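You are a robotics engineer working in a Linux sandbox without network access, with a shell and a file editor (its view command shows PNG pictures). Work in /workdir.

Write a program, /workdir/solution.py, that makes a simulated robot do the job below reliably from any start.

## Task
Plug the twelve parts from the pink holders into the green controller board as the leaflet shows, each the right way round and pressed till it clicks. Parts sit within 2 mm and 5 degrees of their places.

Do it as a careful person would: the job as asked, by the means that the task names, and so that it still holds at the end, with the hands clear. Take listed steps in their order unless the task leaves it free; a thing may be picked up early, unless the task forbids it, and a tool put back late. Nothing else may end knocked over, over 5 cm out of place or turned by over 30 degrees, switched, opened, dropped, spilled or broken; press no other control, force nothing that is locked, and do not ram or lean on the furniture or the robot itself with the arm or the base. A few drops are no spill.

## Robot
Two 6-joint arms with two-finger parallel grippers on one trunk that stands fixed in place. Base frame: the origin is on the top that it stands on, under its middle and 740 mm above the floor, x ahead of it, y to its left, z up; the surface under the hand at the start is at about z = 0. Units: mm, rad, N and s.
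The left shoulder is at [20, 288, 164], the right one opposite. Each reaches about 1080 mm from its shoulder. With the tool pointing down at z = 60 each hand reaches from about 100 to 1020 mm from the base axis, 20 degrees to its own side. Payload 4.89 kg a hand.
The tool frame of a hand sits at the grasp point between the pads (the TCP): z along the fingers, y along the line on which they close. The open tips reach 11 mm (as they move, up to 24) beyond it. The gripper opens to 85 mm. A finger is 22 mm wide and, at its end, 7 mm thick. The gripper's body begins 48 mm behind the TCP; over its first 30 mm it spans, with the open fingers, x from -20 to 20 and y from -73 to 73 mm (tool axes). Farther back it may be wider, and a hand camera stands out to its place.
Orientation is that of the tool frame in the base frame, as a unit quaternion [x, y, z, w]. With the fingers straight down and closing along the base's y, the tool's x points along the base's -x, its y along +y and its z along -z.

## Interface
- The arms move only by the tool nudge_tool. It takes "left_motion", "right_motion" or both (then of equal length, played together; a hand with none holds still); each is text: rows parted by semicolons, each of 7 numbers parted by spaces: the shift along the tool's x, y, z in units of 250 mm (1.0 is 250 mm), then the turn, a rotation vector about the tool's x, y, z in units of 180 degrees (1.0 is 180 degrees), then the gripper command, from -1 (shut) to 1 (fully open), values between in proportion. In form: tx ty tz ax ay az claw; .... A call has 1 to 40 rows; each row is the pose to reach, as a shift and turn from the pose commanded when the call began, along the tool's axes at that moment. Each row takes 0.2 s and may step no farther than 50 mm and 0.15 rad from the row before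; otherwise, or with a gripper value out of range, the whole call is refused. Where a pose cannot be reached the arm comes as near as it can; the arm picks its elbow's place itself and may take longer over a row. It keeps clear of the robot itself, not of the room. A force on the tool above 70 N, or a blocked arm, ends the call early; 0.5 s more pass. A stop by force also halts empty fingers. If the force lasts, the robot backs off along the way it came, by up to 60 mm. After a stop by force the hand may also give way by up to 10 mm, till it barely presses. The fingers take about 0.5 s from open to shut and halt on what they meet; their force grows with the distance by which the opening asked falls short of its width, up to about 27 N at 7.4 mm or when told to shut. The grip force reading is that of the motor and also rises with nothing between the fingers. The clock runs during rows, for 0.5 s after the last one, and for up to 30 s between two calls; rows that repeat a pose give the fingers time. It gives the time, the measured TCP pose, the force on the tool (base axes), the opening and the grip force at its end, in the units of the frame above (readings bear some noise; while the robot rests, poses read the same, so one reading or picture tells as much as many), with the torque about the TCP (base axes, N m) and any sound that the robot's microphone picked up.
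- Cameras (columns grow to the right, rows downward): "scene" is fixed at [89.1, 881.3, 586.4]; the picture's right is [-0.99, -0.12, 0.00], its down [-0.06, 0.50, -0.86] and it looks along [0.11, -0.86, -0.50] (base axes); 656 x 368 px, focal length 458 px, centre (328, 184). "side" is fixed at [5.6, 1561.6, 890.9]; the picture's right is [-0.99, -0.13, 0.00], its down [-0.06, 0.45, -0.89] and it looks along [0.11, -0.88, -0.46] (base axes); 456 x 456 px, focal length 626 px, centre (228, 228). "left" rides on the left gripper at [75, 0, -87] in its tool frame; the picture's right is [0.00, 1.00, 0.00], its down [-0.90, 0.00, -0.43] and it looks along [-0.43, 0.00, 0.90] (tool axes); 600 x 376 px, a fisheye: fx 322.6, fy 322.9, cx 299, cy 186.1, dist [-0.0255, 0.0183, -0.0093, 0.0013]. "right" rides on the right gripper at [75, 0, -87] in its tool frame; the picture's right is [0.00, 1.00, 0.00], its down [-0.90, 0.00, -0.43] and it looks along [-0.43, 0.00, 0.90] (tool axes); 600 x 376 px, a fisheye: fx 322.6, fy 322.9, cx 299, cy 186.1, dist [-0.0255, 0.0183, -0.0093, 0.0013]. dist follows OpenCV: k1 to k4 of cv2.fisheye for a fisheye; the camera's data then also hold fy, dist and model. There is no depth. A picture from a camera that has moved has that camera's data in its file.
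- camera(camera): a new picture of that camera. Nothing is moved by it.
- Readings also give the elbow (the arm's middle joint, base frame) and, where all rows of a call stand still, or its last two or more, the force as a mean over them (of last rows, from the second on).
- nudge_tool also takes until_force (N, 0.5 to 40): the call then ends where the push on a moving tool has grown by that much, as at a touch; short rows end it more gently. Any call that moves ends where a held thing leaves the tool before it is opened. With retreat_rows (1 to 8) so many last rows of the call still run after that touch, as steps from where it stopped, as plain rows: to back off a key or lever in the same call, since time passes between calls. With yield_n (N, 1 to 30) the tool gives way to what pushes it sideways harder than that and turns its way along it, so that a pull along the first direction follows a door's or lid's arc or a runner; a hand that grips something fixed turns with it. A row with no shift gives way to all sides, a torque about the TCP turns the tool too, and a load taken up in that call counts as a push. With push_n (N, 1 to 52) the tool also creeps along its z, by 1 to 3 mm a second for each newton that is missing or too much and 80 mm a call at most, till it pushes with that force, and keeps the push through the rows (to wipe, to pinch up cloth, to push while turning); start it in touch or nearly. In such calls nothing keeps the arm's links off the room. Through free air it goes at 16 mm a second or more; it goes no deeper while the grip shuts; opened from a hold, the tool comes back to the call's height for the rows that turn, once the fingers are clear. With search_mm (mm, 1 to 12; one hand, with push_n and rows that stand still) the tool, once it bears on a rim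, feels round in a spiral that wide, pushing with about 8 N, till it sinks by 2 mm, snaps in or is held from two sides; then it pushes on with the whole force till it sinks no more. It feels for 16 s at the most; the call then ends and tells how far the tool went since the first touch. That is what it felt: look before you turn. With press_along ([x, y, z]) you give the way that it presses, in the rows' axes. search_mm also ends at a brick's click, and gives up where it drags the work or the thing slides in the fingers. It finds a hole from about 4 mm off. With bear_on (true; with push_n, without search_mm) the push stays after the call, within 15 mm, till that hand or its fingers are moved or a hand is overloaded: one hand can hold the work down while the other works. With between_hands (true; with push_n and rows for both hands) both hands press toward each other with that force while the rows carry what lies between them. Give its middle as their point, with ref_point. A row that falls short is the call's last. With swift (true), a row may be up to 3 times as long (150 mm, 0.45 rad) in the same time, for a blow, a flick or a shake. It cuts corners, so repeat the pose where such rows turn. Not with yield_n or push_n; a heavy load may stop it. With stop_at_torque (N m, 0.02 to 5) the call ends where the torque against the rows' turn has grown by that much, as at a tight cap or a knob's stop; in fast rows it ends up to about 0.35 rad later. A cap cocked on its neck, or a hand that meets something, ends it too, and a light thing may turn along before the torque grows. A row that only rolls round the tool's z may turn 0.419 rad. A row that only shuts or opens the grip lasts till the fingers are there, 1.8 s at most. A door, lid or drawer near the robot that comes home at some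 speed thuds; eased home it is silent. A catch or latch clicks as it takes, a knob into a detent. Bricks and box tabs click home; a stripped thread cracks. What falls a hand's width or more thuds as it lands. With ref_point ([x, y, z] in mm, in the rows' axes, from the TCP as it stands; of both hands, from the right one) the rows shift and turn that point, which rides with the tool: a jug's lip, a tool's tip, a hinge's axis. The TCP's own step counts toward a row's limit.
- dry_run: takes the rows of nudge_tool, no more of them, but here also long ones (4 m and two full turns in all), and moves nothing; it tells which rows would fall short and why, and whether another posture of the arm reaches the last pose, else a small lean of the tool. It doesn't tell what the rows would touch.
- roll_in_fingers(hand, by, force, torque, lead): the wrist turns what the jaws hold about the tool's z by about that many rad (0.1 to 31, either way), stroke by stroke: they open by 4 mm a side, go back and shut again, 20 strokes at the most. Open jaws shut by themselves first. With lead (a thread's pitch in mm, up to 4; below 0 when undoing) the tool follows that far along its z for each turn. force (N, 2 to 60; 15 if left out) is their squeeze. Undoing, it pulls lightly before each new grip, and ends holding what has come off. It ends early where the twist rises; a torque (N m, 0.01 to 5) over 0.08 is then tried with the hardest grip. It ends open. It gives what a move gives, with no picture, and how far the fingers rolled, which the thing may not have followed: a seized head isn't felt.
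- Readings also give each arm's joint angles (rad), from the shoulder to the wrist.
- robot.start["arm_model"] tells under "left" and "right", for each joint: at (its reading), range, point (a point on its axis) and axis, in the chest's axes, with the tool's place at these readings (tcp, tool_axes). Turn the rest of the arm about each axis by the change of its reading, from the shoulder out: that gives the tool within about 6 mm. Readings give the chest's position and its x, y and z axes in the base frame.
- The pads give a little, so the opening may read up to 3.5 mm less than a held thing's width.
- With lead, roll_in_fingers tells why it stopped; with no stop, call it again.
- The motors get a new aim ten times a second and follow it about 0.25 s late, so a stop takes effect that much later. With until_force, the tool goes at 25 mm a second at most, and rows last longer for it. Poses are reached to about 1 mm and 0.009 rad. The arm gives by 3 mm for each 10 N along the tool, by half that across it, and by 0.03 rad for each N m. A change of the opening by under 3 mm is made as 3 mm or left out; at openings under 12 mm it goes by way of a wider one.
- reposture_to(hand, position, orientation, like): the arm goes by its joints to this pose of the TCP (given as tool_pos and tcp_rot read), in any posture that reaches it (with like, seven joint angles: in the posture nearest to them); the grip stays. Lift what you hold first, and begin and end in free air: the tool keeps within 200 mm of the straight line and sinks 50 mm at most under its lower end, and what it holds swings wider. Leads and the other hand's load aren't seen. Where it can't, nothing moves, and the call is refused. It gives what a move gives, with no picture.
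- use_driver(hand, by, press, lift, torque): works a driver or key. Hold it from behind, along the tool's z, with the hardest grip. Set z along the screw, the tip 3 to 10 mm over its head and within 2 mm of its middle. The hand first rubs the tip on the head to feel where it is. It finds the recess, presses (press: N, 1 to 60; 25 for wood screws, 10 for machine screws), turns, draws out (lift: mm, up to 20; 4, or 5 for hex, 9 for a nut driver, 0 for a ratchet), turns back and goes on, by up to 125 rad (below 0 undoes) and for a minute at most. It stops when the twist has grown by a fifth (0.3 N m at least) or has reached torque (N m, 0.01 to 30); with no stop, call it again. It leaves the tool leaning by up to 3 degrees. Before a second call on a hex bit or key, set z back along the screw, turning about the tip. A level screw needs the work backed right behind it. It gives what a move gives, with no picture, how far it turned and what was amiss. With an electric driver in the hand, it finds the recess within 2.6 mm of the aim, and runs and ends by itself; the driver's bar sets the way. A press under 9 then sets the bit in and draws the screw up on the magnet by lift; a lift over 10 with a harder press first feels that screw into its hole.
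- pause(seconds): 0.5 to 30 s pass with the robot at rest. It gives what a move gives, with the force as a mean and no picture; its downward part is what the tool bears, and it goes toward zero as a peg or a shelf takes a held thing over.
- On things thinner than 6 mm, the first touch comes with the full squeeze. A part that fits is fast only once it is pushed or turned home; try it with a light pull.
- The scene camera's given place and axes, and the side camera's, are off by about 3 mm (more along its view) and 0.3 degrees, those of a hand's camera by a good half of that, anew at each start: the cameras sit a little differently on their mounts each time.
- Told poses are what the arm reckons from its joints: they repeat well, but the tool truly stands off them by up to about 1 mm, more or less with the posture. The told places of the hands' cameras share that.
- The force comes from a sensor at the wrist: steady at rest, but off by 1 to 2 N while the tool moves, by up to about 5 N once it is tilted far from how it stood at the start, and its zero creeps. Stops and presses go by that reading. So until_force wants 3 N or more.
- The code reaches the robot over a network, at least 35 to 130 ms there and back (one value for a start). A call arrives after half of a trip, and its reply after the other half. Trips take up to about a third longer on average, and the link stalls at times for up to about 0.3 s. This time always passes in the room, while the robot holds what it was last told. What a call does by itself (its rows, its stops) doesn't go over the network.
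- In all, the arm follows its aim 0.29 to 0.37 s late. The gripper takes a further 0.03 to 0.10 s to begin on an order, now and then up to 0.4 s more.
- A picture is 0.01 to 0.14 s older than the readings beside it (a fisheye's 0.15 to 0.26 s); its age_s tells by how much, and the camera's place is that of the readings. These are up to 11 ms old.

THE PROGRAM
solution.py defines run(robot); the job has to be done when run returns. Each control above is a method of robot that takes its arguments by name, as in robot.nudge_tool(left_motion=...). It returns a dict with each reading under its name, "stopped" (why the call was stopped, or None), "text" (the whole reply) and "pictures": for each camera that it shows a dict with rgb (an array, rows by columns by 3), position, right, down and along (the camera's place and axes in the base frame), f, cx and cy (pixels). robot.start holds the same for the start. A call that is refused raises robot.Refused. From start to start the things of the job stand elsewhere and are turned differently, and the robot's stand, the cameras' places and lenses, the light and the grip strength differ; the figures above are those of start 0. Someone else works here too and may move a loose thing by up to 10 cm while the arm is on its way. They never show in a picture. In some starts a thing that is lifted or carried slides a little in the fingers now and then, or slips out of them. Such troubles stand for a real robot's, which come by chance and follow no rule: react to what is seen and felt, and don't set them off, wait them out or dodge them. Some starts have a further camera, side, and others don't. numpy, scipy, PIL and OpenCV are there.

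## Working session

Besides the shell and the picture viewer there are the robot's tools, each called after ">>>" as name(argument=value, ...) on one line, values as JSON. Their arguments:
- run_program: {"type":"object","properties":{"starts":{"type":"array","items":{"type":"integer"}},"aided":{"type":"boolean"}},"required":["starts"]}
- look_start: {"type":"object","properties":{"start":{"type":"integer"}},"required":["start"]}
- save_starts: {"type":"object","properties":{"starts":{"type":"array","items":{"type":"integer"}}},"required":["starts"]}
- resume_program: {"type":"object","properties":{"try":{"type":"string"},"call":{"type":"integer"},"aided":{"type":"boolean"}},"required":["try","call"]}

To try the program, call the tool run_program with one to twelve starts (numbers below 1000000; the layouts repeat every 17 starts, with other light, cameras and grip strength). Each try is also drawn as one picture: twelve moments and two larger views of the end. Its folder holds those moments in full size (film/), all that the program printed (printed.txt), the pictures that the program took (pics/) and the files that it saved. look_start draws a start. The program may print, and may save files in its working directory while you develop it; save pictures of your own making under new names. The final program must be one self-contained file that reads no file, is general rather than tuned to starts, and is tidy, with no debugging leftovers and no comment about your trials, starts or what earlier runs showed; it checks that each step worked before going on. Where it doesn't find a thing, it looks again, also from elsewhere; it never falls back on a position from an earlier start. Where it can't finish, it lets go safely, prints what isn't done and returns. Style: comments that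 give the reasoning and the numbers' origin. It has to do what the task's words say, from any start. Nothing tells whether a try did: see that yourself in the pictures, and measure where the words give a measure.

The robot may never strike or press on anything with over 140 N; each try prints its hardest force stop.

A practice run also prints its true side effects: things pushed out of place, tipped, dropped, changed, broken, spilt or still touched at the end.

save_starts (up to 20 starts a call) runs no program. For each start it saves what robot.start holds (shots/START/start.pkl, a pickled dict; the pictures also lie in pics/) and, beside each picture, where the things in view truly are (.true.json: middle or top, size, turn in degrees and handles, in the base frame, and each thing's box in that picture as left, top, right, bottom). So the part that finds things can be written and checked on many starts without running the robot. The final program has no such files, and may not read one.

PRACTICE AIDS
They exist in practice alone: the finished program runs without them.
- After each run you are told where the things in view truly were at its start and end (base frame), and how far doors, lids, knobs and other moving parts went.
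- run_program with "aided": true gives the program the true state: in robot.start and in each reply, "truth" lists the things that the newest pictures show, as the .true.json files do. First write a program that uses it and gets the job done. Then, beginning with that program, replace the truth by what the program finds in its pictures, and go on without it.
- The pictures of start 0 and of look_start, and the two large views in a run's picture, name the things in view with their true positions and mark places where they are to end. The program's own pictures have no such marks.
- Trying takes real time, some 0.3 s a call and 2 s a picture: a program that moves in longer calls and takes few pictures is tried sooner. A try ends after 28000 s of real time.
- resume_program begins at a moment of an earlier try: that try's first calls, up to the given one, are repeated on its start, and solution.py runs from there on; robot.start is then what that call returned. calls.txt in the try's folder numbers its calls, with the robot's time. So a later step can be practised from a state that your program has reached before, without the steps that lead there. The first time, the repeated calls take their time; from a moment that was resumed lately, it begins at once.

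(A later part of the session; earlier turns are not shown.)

```bash
cd /workdir; ls; wc -l src/*.py; cat src/d_bench.py
```

```text
dev
pics
runs
shots
solution.py
src
start0
v
   146 src/a_geometry.py
   114 src/b_body.py
   327 src/c_motion.py
   124 src/d_bench.py
   169 src/e_board.py
   403 src/f_parts.py
    50 src/g_looking.py
    88 src/h_finding.py
   312 src/i_grips.py
   305 src/j_scene.py
   259 src/k_handling.py
    72 src/z_run.py
  2369 total


# ---------------------------------------------------------------- the bench as a whole

# Colours are compared as (log red/green, log blue/green, log brightness): shade changes only the last.
WOOD, PINK = np.array([0.23, -0.34, 4.75]), np.array([0.30, 0.04, 5.0])


def log_colours(rgb):
    logs = np.log(rgb + 4)
    return np.stack([logs[..., 0] - logs[..., 1], logs[..., 2] - logs[..., 1], logs.mean(-1)], -1)


def is_wood(colours):
    """Wood's hue, at the strength that its grain allows; the walls have less than half of it."""
    strength = colours[..., :2] @ WOOD[:2] / (WOOD[:2] @ WOOD[:2])
    return (strength > 0.66) & (strength < 1.5) & (length(colours[..., :2] - strength[..., None] * WOOD[:2]) < 0.09)


def is_pink(colours):
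    return (length(colours[..., :2] - PINK[:2]) < 0.13) & (colours[..., 2] > 4.2)


def is_green(colours):
    return (colours[..., 0] < -0.15) & (colours[..., 1] < 0.0)


def regions(mask, least=0):
    """The connected parts of a mask with at least so many cells, largest first."""
    count, labels, stats, _ = cv2.connectedComponentsWithStats(mask.astype(np.uint8), connectivity=4)
    sizes = stats[:, cv2.CC_STAT_AREA]
    return [labels == i for i in sorted(range(1, count), key=lambda i: -sizes[i]) if sizes[i] >= least]


def opened(mask, radius):
    return cv2.morphologyEx(mask.astype(np.uint8), cv2.MORPH_OPEN, disc(radius)) > 0


def closed(mask, radius):
    return cv2.morphologyEx(mask.astype(np.uint8), cv2.MORPH_CLOSE, disc(radius)) > 0


# As measured in pictures: the green board and the steel plate under it (half sizes and height), and a holder.
BOARD_TOP, BOARD_HALF, PLATE_HALF = 13.2, np.array([120.0, 80.0]), np.array([132.0, 86.0])
PLATE_TOP = 6.0
HOLDER_TOP, HOLDER_HALF = 10.0, np.array([85.0, 62.5])
MAP = Grid(4.0)


class Bench:
    """What all pictures so far show of the bench, cell by cell."""

    def __init__(self):
        self.seen, self.wood, self.pink, self.green = np.zeros((4,) + MAP.shape)
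        self.board = None
        self.holders = []

    def add(self, view):
        for height, test, count in ((0, is_wood, self.wood), (HOLDER_TOP, is_pink, self.pink),
                                    (BOARD_TOP, is_green, self.green)):
            points = MAP.points(height)
            pixels = view.project(points)
            # Near and steep views count most.
            weight = view.shows(pixels) * (unit(view.eye - points)[..., 2] > 0.4) * (400 / length(view.eye - points)) ** 4
            count += weight * test(sample(view.colours, pixels))
        self.seen += weight

    def fade(self):
        """Lets the coming views outweigh those so far, since things may have been moved."""
        for count in (self.seen, self.wood, self.pink, self.green):
            count *= 0.03

    def rectangles(self, count, half):
        """Poses of the patches of one colour that are about as large as the rectangle, the likest first."""
        found = []
        for region in regions(opened(closed(count > 0.5 * self.seen, 3), 6), 2 * half.prod() / MAP.cell ** 2):
            centre, size, angle = cv2.minAreaRect(MAP.points()[region][:, :2].astype(np.float32))
            misfit = np.abs(np.sort(size) / np.sort(2 * half) - 1).max()
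            if misfit < 0.25:
                found.append((misfit, pose(turn('z', rad(angle + 90 * (size[0] < size[1]))), (*centre, 0))))
        return [where for _, where in sorted(found, key=lambda entry: entry[0])]

    def footprint(self, where, half, grid=MAP):
        return grid.fill(np.zeros(grid.shape, np.uint8), place(where, box((*-half, 0), (*half, 0))), 1) > 0

    def update(self):
        """Sorts the cells into bare bench (with the board, the holders and small things) and the rest."""
        self.holders = self.rectangles(self.pink, HOLDER_HALF)
        flat = opened(self.wood > 0.1 * self.seen, 1)
        for where, half in [(where, HOLDER_HALF) for where in self.holders] + [(self.board, PLATE_HALF)]:
            if where is not None:
                flat |= self.footprint(where, half + 8)
        flat = regions(closed(flat, 2))[0]
        self.flat = ~opened(~flat, 7)      # what is less than 60 mm across is taken for a part

    def room(self):
        """The walls stand where the wood ends. Behind the board, what isn't bench counts as leaflet."""
        x, y = MAP.points()[:, 0, 0], MAP.points()[0, :, 1]
        back_wall = x[self.flat.sum(1) > 80 / MAP.cell].max()
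        right_wall = y[self.flat.sum(0) > 120 / MAP.cell].min()
        behind = 320 if self.board is None else self.board[0, 3] + 60
        # A leaflet leans back by 32 degrees from its lower edge; 1.8 is a little steeper than that.
        depth = np.cumsum(~self.flat & (x > behind)[:, None], 0) * MAP.cell
        tall = np.where(self.flat, 0, np.minimum(1.8 * depth, LEAFLET_HEIGHT))
        return Room(back_wall, right_wall, COARSE.copied(MAP, ndimage.maximum_filter(tall, 3)))


def balance(view, cast=None):
    """Gives the view its colours, with the camera's cast and exposure taken out by way of the wood.

    Returns the cast, for later views of that camera that may show little wood.
    """
    colours = log_colours(view.smooth)
    some = colours[::4, ::4][view.clear[::4, ::4] > 0]
    if cast is None:
        cast = np.zeros(3)
        for _ in range(3):
            wood = some[is_wood(some - cast)]
            if len(wood) > 200:
                cast = np.median(wood, 0) - WOOD
    wood = some[is_wood(some - cast)]
    exposure = np.median(wood[:, 2]) - WOOD[2] if len(wood) > 500 else cast[2]
    view.colours = (colours - (cast[0], cast[1], exposure)).astype(np.float32)
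    return cast
```

```bash
cd /workdir; cat src/c_motion.py; cat dev/t_cast.py
```

```text
# ---------------------------------------------------------------- keeping clear, and moving

class Trouble(Exception):
    """A step didn't work out; the caller looks again and tries anew."""


class Stuck(Trouble):
    """Nothing more can be tried for a part as things are, so that there is little use in going on with it."""


class Grid:
    """Square cells over the part of the bench that the arms can reach; rows run along x."""
    LOW, HIGH = np.array([-150.0, -1200.0]), np.array([950.0, 1000.0])

    def __init__(self, cell):
        self.cell = cell
        self.shape = tuple(((self.HIGH - self.LOW) / cell).astype(int))

    def index(self, points):
        cells = np.rint((points[..., :2] - self.LOW) / self.cell).astype(int)
        return cells[..., 0].clip(0, self.shape[0] - 1), cells[..., 1].clip(0, self.shape[1] - 1)

    def points(self, height=0.0):
        x, y = np.indices(self.shape) * self.cell + self.LOW[:, None, None]
        return np.stack([x, y, np.full(self.shape, height)], -1)

    def copied(self, grid, image):
        """An image over another grid, in this one's cells."""
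        return image[np.ix_(*(np.rint(np.arange(count) * self.cell / grid.cell).astype(int).clip(max=limit - 1)
                              for count, limit in zip(self.shape, grid.shape)))]

    def fill(self, image, points, value):
        """Paints the convex hull of the points."""
        corners = np.rint((points[:, 1::-1] - self.LOW[::-1]) / self.cell * 16).astype(np.int32)
        cv2.fillConvexPoly(image, cv2.convexHull(corners), float(value), shift=4)
        return image


def disc(radius):
    return cv2.getStructuringElement(cv2.MORPH_ELLIPSE, (2 * int(radius) + 1,) * 2)


FINE, COARSE = Grid(1.0), Grid(10.0)
LEAFLET_HEIGHT = 275.0


class Room:
    """What the arms must keep off: two walls, tall things on the bench, and low things under the fingers."""

    def __init__(self, back_wall, right_wall, tall):
        self.back_wall, self.right_wall = back_wall, right_wall
        levels = np.arange(50) * COARSE.cell
        self.distance = ndimage.distance_transform_edt(levels >= tall[..., None]) * COARSE.cell - COARSE.cell / 2
        self.near = self.wary = self.far = np.full(FINE.shape, 60.0, np.float32)

    def set_heights(self, heights, possible):
        """Fingers at work must stay over `near` and had better stay over `wary`; in the air they stay over `far`."""
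        self.near = cv2.dilate(heights, disc(1))
        self.wary = cv2.dilate(np.maximum(heights, possible), disc(4))
        # Someone may have put a part anywhere: the tallest is 28.5 mm high, and stands 10 mm higher in a holder.
        self.far = cv2.dilate(np.maximum(self.wary + 12, possible.clip(max=10) + 33), np.ones((17, 17), np.uint8))

    def from_tall_things(self, points):
        cells = (points - np.r_[Grid.LOW, 0]) / COARSE.cell
        return ndimage.map_coordinates(self.distance, np.moveaxis(cells, -1, 0), order=1, mode='nearest')

    def clearance(self, balls):
        things = self.from_tall_things(balls)
        walls = np.minimum(self.back_wall - balls[..., 0], balls[..., 1] - self.right_wall)
        arm = np.minimum(np.minimum(things, walls) - 15, np.where(BALL_LINKS < 8, balls[..., 2] - 50, np.inf))
        # The column can't move, and the fingers are checked by their own points.
        return (arm - BALL_RADII + np.where(BALL_LINKS == 8, 10, 0))[..., BALL_LINKS > 0].min(-1)


def ball_gap(balls, radii, others, other_radii):
    squares = (balls ** 2).sum(-1)[..., None] + (others ** 2).sum(-1) - 2 * balls @ others.T
    return (np.sqrt(squares.clip(0)) - radii[:, None] - other_radii).min((-1, -2))


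ROW_SHIFT, ROW_TURN = 42.0, 0.135      # a little under the 50 mm and 0.15 rad that a row may take


class Arm:
    def __init__(self, cell, name):
        self.cell, self.name, self.side = cell, name, SIDES[name]
        self.opening = 85.0                # as commanded
        self.load = np.zeros((0, 3))       # points of what it holds, in the tool frame
        self.mount = np.zeros(6)           # how far its camera sits off the told pose
        self.cast = None                   # its camera's colour cast
        self.frame = None                  # a view with the fingers open, which tells what they cover
        self.blocked = []                  # joint angles at which it has got stuck, and isn't sent again
        self.trail = []                    # the corners of its last ways through the air

    def reading(self, key):
        return np.array(self.cell.readings[f'{self.name}_{key}'], float)

    @property
    def other(self):
        return next(arm for arm in self.cell.arms if arm is not self)

    @property
    def tool(self):
        return pose(Rotation.from_quat(self.reading('tcp_rot')).as_matrix(), self.reading('tool_pos'))

    @property
    def joints(self):
        return np.delete(self.reading('joint angles'), 2)      # the third reading is a joint that this arm lacks

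    @property
    def gap(self):
        return float(self.reading('finger_gap'))

    @property
    def caution(self):
        """If the arm has got stuck, the robot may want more room between its parts than is reckoned here."""
        return 8 * min(len(self.blocked), 3)

    def clearances(self, joints):
        """Room to spare (below 0: none) towards the arm itself, the pole, the room, and places where it got stuck."""
        balls, (a, b) = arm_balls(self.side, joints), OWN_PAIRS
        own = (length(balls[:, a] - balls[:, b]) - KEEP_RADII[a] - KEEP_RADII[b]).min(-1)
        pole = ball_gap(balls, KEEP_RADII, POLE_BALLS[:, :3], POLE_BALLS[:, 3] + 6)
        # With the wrist over the column the first joint would have to jump.
        wrist = length(balls[:, BALL_LINKS == 6][:, -1, :2] - SHOULDER[:2] * (1, self.side)) - WRIST_ASIDE - 25
        stuck = [200 * (length(joints - angles) - 0.2) for angles in self.blocked]
        return np.array([own - self.caution, pole - self.caution, wrist, self.cell.room.clearance(balls), *stuck])

    def own_clearance(self, joints):
        """The least of the clearances; -inf for joint angles out of range."""
        valid = ((joints > JOINT_RANGE[:, 0]) & (joints < JOINT_RANGE[:, 1])).all(-1)
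        out = np.full(valid.shape, -np.inf)
        if valid.any():
            out[valid] = self.clearances(joints[valid]).min(0)
        return out

    def clearance_to_other(self, joints, other_joints=None):
        others = arm_balls(-self.side, self.other.joints if other_joints is None else other_joints)
        return ball_gap(arm_balls(self.side, joints), KEEP_RADII, others, KEEP_RADII) - self.caution

    def air_clearances(self, joints):
        """The clearances on a way through the air: also to the other arm, and of fingers and load over the bench."""
        points = place(tool_at(self.side, joints), np.r_[hand_points(self.gap), self.load])
        over = (points[..., 2] - self.cell.room.far[FINE.index(points)]).min(-1)
        return np.array([over, self.clearance_to_other(joints), *self.clearances(joints)]).T

    def route(self, goal):
        """Joint waypoints to the goal: straight if that is free, else by way of one or two drawn at random."""
        start = self.joints
        ends = np.minimum(self.air_clearances(np.array([start, goal])), 0) - 1

        def free(a, b, slack=0):
            # Near an end that is itself tight, the way may be as tight as that end, in that one respect.
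            way = np.linspace(a, b, int(np.abs(b - a).max() / 0.035) + 2)
            floor = (ends[:, None] + 100 * length(way - np.array([[start], [goal]]))[..., None]).min(0).clip(max=-slack)
            return all((self.air_clearances(way[part]) >= floor[part]).all()
                       for part in (slice(2, None, 5), slice(None)) if len(way[part]))

        if free(start, goal):
            return [goal]
        raised = [[q for q in joints_for(self.side, shifted(np.array([tool_at(self.side, end)] * 4),
                                                            np.outer((30, 70, 140, 240), UP)))
                   if length(q - end) < 1] for end in (start, goal)]
        for a, b in zip(*raised):
            if free(start, a) and free(a, b) and free(b, goal):
                return [a, b, goal]
        random = self.cell.random
        from_start, from_goal = [[start]], [[goal]]

        def vias():
            yield from raised[0] + raised[1]
            for scatter in (0.15, 0.3, 0.45, 0.6, 0.8):
                some = np.linspace(start, goal, 150) + random.normal(0, scatter, (150, 6)) * (1, 0.7, 0.7, 1, 0.5, 0.7)
                some = some[(self.air_clearances(some).min(1) > 5) & (self.own_clearance(some) > 5)]
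                yield from some[np.argsort(length(some - start) + length(some - goal))][:40]
            # The way that the arm has come is a way out, even if the map has shifted a little since.
            back = [start]
            for corner in self.trail[::-1]:
                if free(back[-1], corner, slack=9):
                    back = back + [corner]
                    from_start[:] = [back]
                    yield corner

        for via in vias():
            joined = []
            for tree in (from_start, from_goal):
                nearest = sorted(tree, key=lambda way: length(way[-1] - via) + 0.3 * len(way))[:3]
                way = next((way + [via] for way in nearest if way[-1] is via or free(way[-1], via)), None)
                if way:
                    tree.append(way)
                    joined.append(way)
            if len(joined) == 2:
                return joined[0][1:] + joined[1][-2::-1]
        raise Trouble(f'no free way for the {self.name} arm')

    def play(self, tools, **options):
        """One call that runs through the tool poses."""
        steps = offset(self.tool, np.array(tools)) / (250, 250, 250, np.pi, np.pi, np.pi)
        claw = np.clip(self.opening / 42.5 - 1, -1, 1)
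        rows = '; '.join(' '.join(f'{value:.6f}' for value in (*step, claw)) for step in steps)
        return self.cell.act(self.cell.robot.nudge_tool, **{self.name + '_motion': rows}, **options)

    def check_arrival(self, goal, reply):
        miss = offset(goal, self.tool)
        if 'held thing left' in (reply['stopped'] or ''):
            raise Trouble(f'the {self.name} hand has lost its load')
        if reply['stopped'] or length(miss[:3]) > 4 or length(miss[3:]) > 0.04:
            self.blocked.append(self.joints)
            raise Trouble(f"the {self.name} hand stopped {length(miss[:3]):.0f} mm short ({reply['stopped']})")

    def go_joints(self, goal):
        """Moves through the air, evenly in the joints, and comes to rest."""
        corners = [self.joints] + self.route(goal)
        self.trail = self.trail[-10:] + corners[:-1]
        dense = np.concatenate([np.linspace(a, b, 200) for a, b in zip(corners, corners[1:])])
        tools = tool_at(self.side, dense)
        steps = offset(tools[:-1], tools[1:])
        effort = np.max([length(steps[:, :3]) / ROW_SHIFT, length(steps[:, 3:]) / ROW_TURN,
                         np.abs(np.diff(dense, axis=0)).max(1) / 0.2], 0)
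        spent = np.r_[0, np.cumsum(effort)] * (1.6 if len(self.load) else 1)      # a load is carried more gently
        # Each corner is a row of its own, and is held for one more so that the lagging arm doesn't cut it.
        marks = spent[::200].tolist() + [spent[-1]]
        stops = np.concatenate([np.r_[np.linspace(a, b, int(b - a) + 2)[1:], b] for a, b in zip(marks, marks[1:])])
        rows = tool_at(self.side, np.stack([np.interp(stops, spent, angles) for angles in dense.T], -1))
        for chunk in np.array_split(rows, -(-len(rows) // 22)):      # short calls turn by less than half a turn
            self.check_arrival(chunk[-1], self.play(chunk))

    def go(self, tool):
        goal = joints_for(self.side, tool)
        if not np.isfinite(goal).all():
            raise Trouble(f'out of reach for the {self.name} arm')
        self.go_joints(goal)

    def slide(self, goal, step=20.0, **options):
        """Moves the tool along a straight line."""
        way = offset(self.tool, goal)
        count = int(max(length(way[:3]) / step, length(way[3:]) / 0.08)) + 1
        return self.play([nudged(self.tool, way * min(i / count, 1)) for i in range(1, count + 2)], **options)

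    def reach(self, goal, step=20.0):
        """Slides to the goal, with a second go if friction or the give of the arm has left it off."""
        reply = self.slide(goal, step)
        if not reply['stopped'] and length(offset(goal, self.tool)[:3]) > 1.2:
            reply = self.slide(goal, step)
        self.check_arrival(goal, reply)

    def set_opening(self, opening):
        self.opening = opening
        self.play([self.tool] * 3)

    def view(self, picture):
        view = View(picture, self.mount)
        view.arm = self
        self.cell.mask_robot(view)
        for block in finger_blocks(self.gap):
            view.cover(place(self.tool, block), 4)
        self.cast = balance(view, self.cast)
        return view

    def look(self):
        return self.view(self.cell.robot.camera(camera=self.name)['pictures'][self.name])


# Out of the way: leaning back with the hand high over the shoulder, or upright and turned so that the
# shoulder's housing leaves the bench beside the column free.
PARKS = np.array([[heading, lift, elbow, lift + elbow, np.pi / 2, 0] for heading, lift, elbow in
                  ((0, -0.45, 1.1), (0.7, -0.1, 0.6), (1.5, 0, 0.5), (-0.7, -0.3, 0.9), (-1.5, 0, 0.5))])
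TIME_LIMIT = 4500.0      # s; five times what the job takes without mishaps


class Cell:
    """The robot with its two arms in its room."""

    def __init__(self, robot):
        self.robot, self.readings = robot, robot.start
        self.random = np.random.default_rng(0)
        self.clicks = 0
        self.arms = [Arm(self, name) for name in SIDES]
        # Until the bench has been seen, the walls count as just beyond the arms, and all of the bench beyond
        # the sweep of the shoulders as leaflet.
        balls = np.concatenate([arm_balls(arm.side, arm.joints) for arm in self.arms])
        radii = np.tile(BALL_RADII, 2)
        self.room = Room((balls[:, 0] + radii).max() + 20, (balls[:, 1] - radii).min() - 30,
                         np.where(COARSE.points()[..., 0] > 320, LEAFLET_HEIGHT, 0))

    @property
    def is_late(self):
        return self.readings['time_s'] > TIME_LIMIT

    def act(self, control, **arguments):
        try:
            self.readings = control(**arguments)
        except self.robot.Refused as refusal:
            raise Trouble(f'refused: {refusal}') from None
        self.clicks += any(word in str(self.readings.get('heard')) for word in ('snap', 'click'))
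        return self.readings

    def mask_robot(self, view):
        balls = [np.c_[arm_balls(arm.side, arm.joints), BALL_RADII + 6] for arm in self.arms]
        balls = np.concatenate([part[(BALL_LINKS < 8) | (length(part[-3, :3] - view.eye) > 40)] for part in balls])
        around = unit(np.array(list(itertools.product((-1, -0.4, 0.4, 1), repeat=3))))
        camera = view.pose
        for *centre, radius in np.r_[balls, POLE_BALLS]:
            if unit(centre - camera[:3, 3]) @ camera[:3, 2] > 0.2 and length(centre - camera[:3, 3]) > 1.5 * radius:
                view.cover(centre + radius * around)

    def room_at_parks(self, arm, joints):
        """For each pose of the arm (first axis) and each park of the other: the room between the two."""
        rooms = np.stack([arm.clearance_to_other(joints, park) for park in PARKS], -1)
        return np.where(arm.other.own_clearance(PARKS) > 0, rooms, -np.inf)

    def make_way(self, arm, joints):
        """Parks the other arm so that this one can take all these joint angles."""
        rooms, other = self.room_at_parks(arm, joints).min(0), arm.other
        if not rooms.max() > 0:      # NaN stands for a pose out of reach
            raise Trouble(f'no room for the {arm.name} arm')
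        parks = PARKS[rooms >= min(rooms.max(), 25)]
        if np.abs(other.joints - parks).max(1).min() < 0.1:
            return
        try:
            if other.clearance_to_other(parks[:1])[0] < 0:
                raise Trouble('the park is taken')
            other.go_joints(parks[0])
        except Trouble:
            arm.go_joints(PARKS[0])
            other.go_joints(parks[0])
from lib import *
class Rob:
    class Refused(Exception): pass
def first(s):
    rob=Rob(); rob.start=pickle.load(open(f'shots/{s}/start.pkl','rb')); cell=Cell(rob); P=rob.start['pictures']; b=Bench(); V=[]
    for arm in cell.arms:
        arm.frame=arm.view(P[arm.name]); b.add(arm.frame); V.append(arm.frame)
    f=View(P['scene']); cell.mask_robot(f); c=balance(f); b.add(f); V.append(f); b.update(); r=b.room()
    return cell,V,[a.cast for a in cell.arms]+[c],b,r
def sure(v):
    P=np.stack(np.meshgrid(np.arange(60,640,5.),np.arange(-540,500,5.),0),-1)[:,:,0].reshape(-1,3)
    px=v.project(P); ok=v.shows(px)&(unit(v.eye-P)[:,2]>.3)&((P-v.eye)@v.pose[:3,2]>0)
    c=sample(log_colours(v.smooth),px[ok]); w=c[:,:2]@unit(WOOD[:2]); c=c[(w>np.percentile(w,70))&(w<np.percentile(w,90))]
    return np.median(c,0)-WOOD
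if __name__=='__main__':
    out=[]
    for s in sorted(map(int,os.listdir('shots')),key=lambda s:(s%17,s)):
        cell,V,C,b,r=first(s); alt=[sure(v) for v in V]; out.append((s,C,alt))
        d=[length((a-c)[:2]) for a,c in zip(alt,C)]
        print(s%17,s,r.back_wall,r.right_wall,*[c for c in C],'!!! '+str(alt) if max(d)>.08 else '')
    pickle.dump(out,open('/tmp/casts.pkl','wb'))
```

```bash
cd /workdir; cat src/j_scene.py src/z_run.py
```

```text
# ---------------------------------------------------------------- what is where

SURE = 0.225      # from close by a part's certainty is 0.25 or more, and that of anything else 0.2 or less


def patch(centre, half):
    """Points over a piece of the bench."""
    return np.array([(centre[0] + a * half[0], centre[1] + b * half[1], 10)
                     for a in np.linspace(-1, 1, 5) for b in np.linspace(-1, 1, 5)])


class Scene:
    """What the robot knows of the bench, the board and the parts, and how it looks for more."""

    def __init__(self, cell):
        self.cell, self.bench = cell, Bench()
        self.board = None
        self.loose, self.plugged = [], {}                  # the plugged ones by socket
        self.mistaken = {kind: [] for kind in SHAPES}      # places where a close look found no such part
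        self.last_seen = {}                                # by kind: where a part went missing
        self.busy = []                                     # places that seemed bare, but weren't

    @property
    def parts(self):
        return self.loose + list(self.plugged.values())

    def missing(self, kind):
        return COUNTS[kind] - [part.kind for part in self.parts].count(kind)

    def see(self, points, distances, tilt=0.0, avoid=(), arms=None, side=np.zeros(3)):
        """A list with a view of the points from a hand; it is empty if no hand gets there."""
        if self.cell.is_late:
            return []
        options = [(cost, tool, arm) for arm in arms or self.cell.arms
                   for cost, tool in viewpoints(arm, points, distances, tilt, avoid, side)]
        for _, tool, arm in sorted(options, key=lambda option: option[0])[:4]:
            try:
                self.cell.make_way(arm, joints_for(arm.side, tool)[None])
                if arm.opening < 85:
                    arm.set_opening(85)
                arm.go(tool)
            except Trouble as trouble:  #DEV:            except Trouble:
                print('   see:', trouble)  #DEV
                continue
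            return [arm.look()]
        return []

    def first_look(self):
        """The start's pictures give the walls, so that the hands can go up for a view of the whole."""
        cell, pictures = self.cell, self.cell.robot.start['pictures']
        for arm in cell.arms:
            arm.frame = arm.view(pictures[arm.name])
            self.bench.add(arm.frame)
        fixed = View(pictures['scene'])
        cell.mask_robot(fixed)
        balance(fixed)
        self.bench.add(fixed)
        self.bench.update()
        room = self.bench.room()
        cell.room.back_wall, cell.room.right_wall = room.back_wall, room.right_wall
        for arm in cell.arms:
            arm.slide(shifted(arm.tool, UP * max(350 - arm.tool[2, 3], 0)), 40)
        # The board is likely to be in the middle of the bench's right part; if not, all along it is tried.
        for y in (room.right_wall + 600, 0, -400, 400):
            self.map_bench(patch((370, y), (130, 300)), [430, 480, 530])
            if self.bench.board is not None:
                return
        raise Trouble('no board in sight')

    def map_bench(self, points, distances, tilt=0.0):
        views = self.see(points, distances, tilt)
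        for view in views:
            self.bench.add(view)
            if self.board is None:
                # The leaflet's pictures of the board are green too, but smaller and further back.
                boards = [where for where in self.bench.rectangles(self.bench.green, BOARD_HALF) if where[0, 3] < 600]
                self.bench.board = boards[0] if boards else self.bench.board
            self.bench.update()
            self.cell.room = self.bench.room()
            if self.bench.board is not None:
                self.map_heights()
        return views

    def survey(self, rows, columns, distances, tilt=0.0):
        """Views of the bench round the board, row by row to and fro."""
        half = (rows[0] - rows[1]) / 2, abs(columns[0] - columns[1]) / 2 + 15
        return [view for i, y in enumerate(columns) for x in rows[::(-1) ** i]
                for view in self.map_bench(patch(self.bench.board[:2, 3] + (x, y), half), distances, tilt)]

    def overview(self):
        return self.survey((90, -140), (340, 113, -113, -340), [320, 370, 430])

    def measure_board(self, views):
        """The board's pose, and with it how the hands' cameras sit, from views with the hands turned about."""
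        guess, close = self.bench.board, []
        for arm in self.cell.arms:
            own = []
            for tilt in rad([0, 30, 30]):
                own += self.see(patch(guess[:2, 3], (60, 90)), [190, 230, 280, 350], tilt, own, [arm])
            close += own
        for view in sorted(close + views, key=lambda view: length(view.eye - guess[:3, 3]))[:4]:
            board, share = fit_board(close + views, rough_board(view, guess), (5, 5, 0.3, 0.03),
                                     [arm.mount for arm in self.cell.arms], reaches=(5, 4, 3, 2, 2, 1.5, 1.5))
            print(f'board {share:.2f}', board[:3, 3], len(close), *[arm.mount for arm in self.cell.arms])  #DEV
            if share > 0.3:      # about 0.55 if right, and under 0.2 if the wrong way round
                self.board = self.bench.board = board
                self.map_heights()
                return close
        raise Trouble("the board's sockets weren't recognised")

    def seats(self, index):
        """The poses in which a part sits right in this socket."""
        kind, x, y = SOCKETS[index]
        shape = SHAPES[kind]
        return self.board @ pose(turn('z', np.arange(shape.turns) * np.pi), (x, y, RIM_TOP - shape.bottom))

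    def board_as_seen(self, view, index):
        """The board's pose by the empty sockets round this one. It shares the arm's errors at this view."""
        near = (length(RIM_POINTS[:, :2] - SOCKETS[index][1:]) < 85) & ~np.isin(RIM_OWNERS, list(self.plugged))
        for part in self.plugged.values():
            view.cover(place(part.pose, part.shape.hull), 2)
        board, share = fit_board([view], self.board, (1, 1, 0.1, 0.002), use=near, reaches=(4, 3, 2, 1.5))
        print(f'   board {share:.2f}', offset(self.board, board).round(2))  #DEV
        return board if share > 0.2 else self.board

    def map_heights(self, without=None):
        """Tells the room how high things stand, leaving out one part."""
        bench = self.bench
        heights, possible = np.zeros((2,) + FINE.shape, np.float32)
        prisms = []
        for holder in bench.holders:      # the walls of its nests stand 6 mm high, anywhere but at its edge
            prisms.append((heights, place(holder, at_height(rectangle(*2 * HOLDER_HALF), HOLDER_TOP))))
            prisms.append((possible, place(holder, at_height(rectangle(*2 * HOLDER_HALF - 20), HOLDER_TOP + 6))))
        if self.board is None:
            prisms.append((heights, place(bench.board, at_height(rectangle(*2 * PLATE_HALF), SHAFT_TOP))))
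        else:
            outlines = [(rectangle(*2 * PLATE_HALF), PLATE_TOP), (rectangle(*2 * BOARD_HALF), BOARD_TOP + 1)]
            for kind, x, y in SOCKETS:
                outlines += ([(rectangle(17, 17, x, y), RIM_TOP), (circle(6, x, y), SHAFT_TOP)] if kind == 'knob' else
                             [(grown(PLUGS[kind], PLAY + RIM_WIDTH) + (x, y), RIM_TOP)])
            prisms += [(heights, place(self.board, at_height(*outline))) for outline in outlines]
        for part in self.parts:
            if part is not without:
                prisms += [(heights, place(part.pose, corners)) for corners in part.shape.corners]
                if not part.examined:
                    prisms.append((possible, place(part.pose, part.shape.hull * 1.15)))
        for image, corners in sorted(prisms, key=lambda prism: prism[1][:, 2].max()):
            FINE.fill(image, corners, corners[:, 2].max())
        heights[~FINE.copied(MAP, bench.flat)] = 60
        self.cell.room.set_heights(heights, possible)

    def free_spots(self, near):
        """A few places on bare bench with room all round, handy for the arms and near a point."""
        points = MAP.points()
        bare = (MAP.copied(FINE, self.cell.room.wary) < 1) & (self.bench.wood > 0.6 * self.bench.seen)
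        for point in self.busy:
            bare &= length((points - point)[..., :2]) > 30
        free = ndimage.distance_transform_edt(bare) * MAP.cell
        shoulder = np.min([length(points[..., :2] - SHOULDER[:2] * (1, side)) for side in (1, -1)], 0)
        # A part that slips or topples rolls a little, and shouldn't end against the leaflet or a wall.
        edge = ndimage.distance_transform_edt(self.bench.flat) * MAP.cell
        costs = np.where(free > 32, length(points - near) / 150 + (90 - free).clip(0) / 15 + (170 - edge).clip(0) / 50
                         + (340 - shoulder).clip(0) / 40 + (150 - points[..., 0]).clip(0) / 40, np.inf)
        spots = []
        while len(spots) < 8 and np.isfinite(costs.min()):
            spots.append(points.reshape(-1, 3)[costs.argmin()].copy())
            costs[length(points - spots[-1]) < 100] = np.inf
        return spots

    def planner(self, part, index):
        seats = self.seats(index)
        self.map_heights(without=part)
        return Planner(self.cell, part, seats, self.free_spots(seats[0, :3, 3]))

    def find(self, views, kinds, on_board):
        """Looks in the views for the parts of these kinds that aren't accounted for, and returns the new ones."""
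        allowed = opened(self.bench.flat, 2) & (on_board | ~self.bench.footprint(self.board, BOARD_HALF))
        taken = {kind: [part.middle for part in self.parts] + self.mistaken[kind] for kind in kinds}
        found = find_parts(views, {kind: self.missing(kind) for kind in kinds}, SPOTS.copied(MAP, allowed),
                           self.cell.room.near, taken)
        print('   found', *[f'{part.kind} {part.middle.round()} {part.certainty:.2f}' for part in found], 'in', len(views))  #DEV
        self.loose += found
        self.map_heights()
        return found

    def lose(self, part):
        self.loose.remove(part)
        self.last_seen[part.kind] = part.middle
        self.map_heights()

    def recognise(self, part, views, ground):
        """The part's best fit, as Search gives it.

        A grey part may turn out to be another of the greys; the one that had that name then takes this one's.
        """
        plugged, fits = [other.kind for other in self.plugged.values()], []
        for kind in [kind for kind in GREYS if kind not in plugged] if part.kind in GREYS else [part.kind]:
            search = Search(SHAPES[kind], views, part.middle, resting(SHAPES[kind], ground, part.refuted))
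            fits.append((kind, *search.best_fit(part.middle)))
            where = fits[-1][2]  #DEV
            print(f'   examine {kind} n{len(views)} {place(where, part.shape.middle[None])[0].round(1)} yaw {np.degrees(np.arctan2(where[1, 0], where[0, 0])):.0f} z {where[2, 2]:.2f} c {fits[-1][1]:.2f} lead {fits[-1][3]:.2f}') if kind == part.kind or fits[-1][1] > 0.3 else 0  #DEV
        # It takes a clear sight of another kind to change the name.
        kind, *fit = max(fits, key=lambda fit: fit[1] if fit[0] == part.kind else min(fit[1] - 0.03, 5 * fit[1] - 1.25))
        if kind != part.kind:
            print('   RENAMED', part.kind, kind)  #DEV
            for other in self.loose:
                if other.kind == kind:
                    other.kind, other.examined = part.kind, False
            part.kind = kind
        return fit

    def examine(self, part, least=SURE):
        """Measures the part's pose from close by; if it isn't there, it counts as missing."""
        self.map_heights(without=part)
        ground = self.cell.room.near
        self.map_heights()
        views, side, certainty = [], np.zeros(3), 0
        for tilt in rad([0, 40, 45, 45]):
            around, distances = part.middle + box((-20, -20, -10), (20, 20, 12)), [130, 145, 165, 190, 230]
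            # One camera's errors are much the same in all its views, so the same hand goes on looking.
            new = self.see(around, distances, tilt, views, [view.arm for view in views[:1]], side)
            views += new or self.see(around, distances + [300, 380], tilt, views)
            if len(views) < 2:
                continue
            certainty, where, lead = self.recognise(part, views, ground)
            if certainty < 0.6 * least:
                break
            part.pose = where
            if certainty > 0.25 and lead > 0.08 and (where[2, 2] > 0.7 or len(views) > 2) and part.refuted is None:
                break
            # A part on its side shows which way round it is at its two ends.
            side = (-1) ** len(views) * where[:3, 2] * (1, 1, 0)
        part.examined, part.refuted = certainty > least, None
        if not part.examined:
            self.mistaken[part.kind].append(part.middle)
            self.lose(part)
        self.map_heights()

    def searches(self, kind):
        """Views of ever more of the bench, each time with the certainty that a close look must then give."""
        if kind in self.last_seen:
            views = []
            for tilt in rad([0, 25, 25]):      # a loose thing is moved by 100 mm at most
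                views += self.see(patch(self.last_seen[kind], (115, 115)), [240, 280, 330], tilt, views)
            yield views, SURE
        self.bench.fade()
        yield self.overview(), SURE
        self.mistaken[kind].clear()
        yield self.survey((190, 20, -150, -300), range(550, -551, -220), [220, 260, 320, 400], rad(20)), 0.7 * SURE

    def confirm(self, kinds, least=SURE):
        """Examines the loose parts of these kinds that need it; a change of names may add to them."""
        for _ in range(6):
            part = next((part for part in self.loose if part.kind in kinds and not part.examined), None)
            if part:
                self.examine(part, least)

    def seek(self, kind):
        """Looks for the missing parts of a kind till close looks confirm them."""
        if kind in GREYS and kind not in self.last_seen:      # it may have been taken for one of the others
            self.confirm(GREYS)
        for views, least in self.searches(kind) if self.missing(kind) else ():
            for _ in range(3):
                found = self.find(views, [kind], True)
                self.confirm([kind], least)
                if not self.missing(kind):
                    return
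                if not found:
                    break

    def part_for(self, index):
        """The loose part for a socket, as seen from close by."""
        kind, seat = SOCKETS[index][0], self.seats(index)[0, :3, 3]

        def nearest():
            return sorted((part for part in self.loose if part.kind == kind),
                          key=lambda part: (part.cornered, length(part.middle - seat)))

        for _ in range(3):
            if nearest() and not nearest()[0].examined:
                self.examine(nearest()[0])
        if self.missing(kind):
            self.seek(kind)
        for part in nearest():
            if part.examined:
                return part
        raise Stuck(f'no {kind} to be seen')

    def inspect(self):
        """Looks the board over. A part that doesn't show in its seat counts as loose again."""
        views = []
        for tilt in rad([0, 25, 25]):
            views += self.see(patch(self.board[:2, 3], (60, 90)), [190, 230, 280, 350], tilt, views)
        for index, part in list(self.plugged.items()):
            showing = best_views(views, part.middle, 3)
            if showing:
                search = Search(part.shape, showing, part.middle)
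                where = search.improve(part.pose[None], search.FINE, 1, np.diag([1.0, 1, 1, 0, 0, 1]))
                print(f'   inspect {part.kind} n{len(showing)} {search.score(where)[0]:.2f}', offset(part.pose, where[0]) * (1, 1, 1, 57, 57, 57))  #DEV
                # Seated parts score above 0.4, and empty sockets below 0.3.
                if search.score(where)[0] < 0.35 or length(offset(part.pose, where[0])[:3]) > 3:
                    part.examined = part.pressed = False
                    self.loose.append(self.plugged.pop(index))


# ---------------------------------------------------------------- the job

def work_on(scene, index):
    """One pick, press or shove towards filling the socket."""
    part, home = scene.part_for(index), False
    misses = offset(scene.seats(index), part.pose)
    standing_in = (length(misses[:, :2]) < 2.5) & (misses[:, 2] < 7) & (length(misses[:, 3:]) < rad(7))
    if standing_in.any() and not part.pressed:
        home = press_home(scene, part, scene.seats(index)[standing_in.argmax()])
    elif len(part.failed) > 5:      # what looks like the part but can't be gripped may be something else
        scene.mistaken[part.kind].append(part.middle)
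        scene.lose(part)
    else:
        part.pressed = False
        move = scene.planner(part, index).next_move()
        if not move and scene.map_bench(patch(part.middle, (60, 60)), [220, 280, 340]):
            move = scene.planner(part, index).next_move()      # the bench beside it may only have been unseen
        if move:
            home = Hand(scene, part, index, move).work()
        else:
            shove(scene, part)
    if home:
        scene.loose.remove(part)
        scene.plugged[index], part.examined = part, True


def fill_socket(scene, index, reasons):
    print(SOCKETS[index], scene.cell.readings['time_s'])  #DEV
    effort = 0
    for arm in scene.cell.arms:
        arm.blocked.clear()
    # Turning a part over takes up to four picks; the rest is for slips and misses.
    while index not in scene.plugged and effort < 16 and not scene.cell.is_late:
        effort += 1
        try:
            work_on(scene, index)
        except Trouble as trouble:
            print('TROUBLE', trouble)  #DEV
            reasons[index] = trouble
            effort += 6 * isinstance(trouble, Stuck)
        scene.map_heights()


def run(robot):
    scene, reasons = Scene(Cell(robot)), {}
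    try:
        scene.first_look()
        views = scene.overview()
        views += scene.measure_board(views)
    except Trouble as trouble:
        print(f'Nothing is plugged in: {trouble}.')
        return
    scene.find(views, list(SHAPES), False)
    views.clear()
    for _ in range(3):
        for index in range(len(SOCKETS)):
            if index not in scene.plugged:
                fill_socket(scene, index, reasons)
        scene.inspect()
        if len(scene.plugged) == len(SOCKETS):
            break
    for arm in sorted(scene.cell.arms, key=lambda arm: arm.tool[2, 3]):
        try:
            arm.go_joints(PARKS[0])
        except Trouble:
            continue      # it stays where it last looked from, which is clear of the board too
    for index, (kind, _, _) in enumerate(SOCKETS):
        if index not in scene.plugged:
            reason = reasons.get(index, 'time has run out' if scene.cell.is_late else 'it is not seen in its seat')
            print(f'Not done: part {index + 1} of 12, the {kind} ({reason}).')
```

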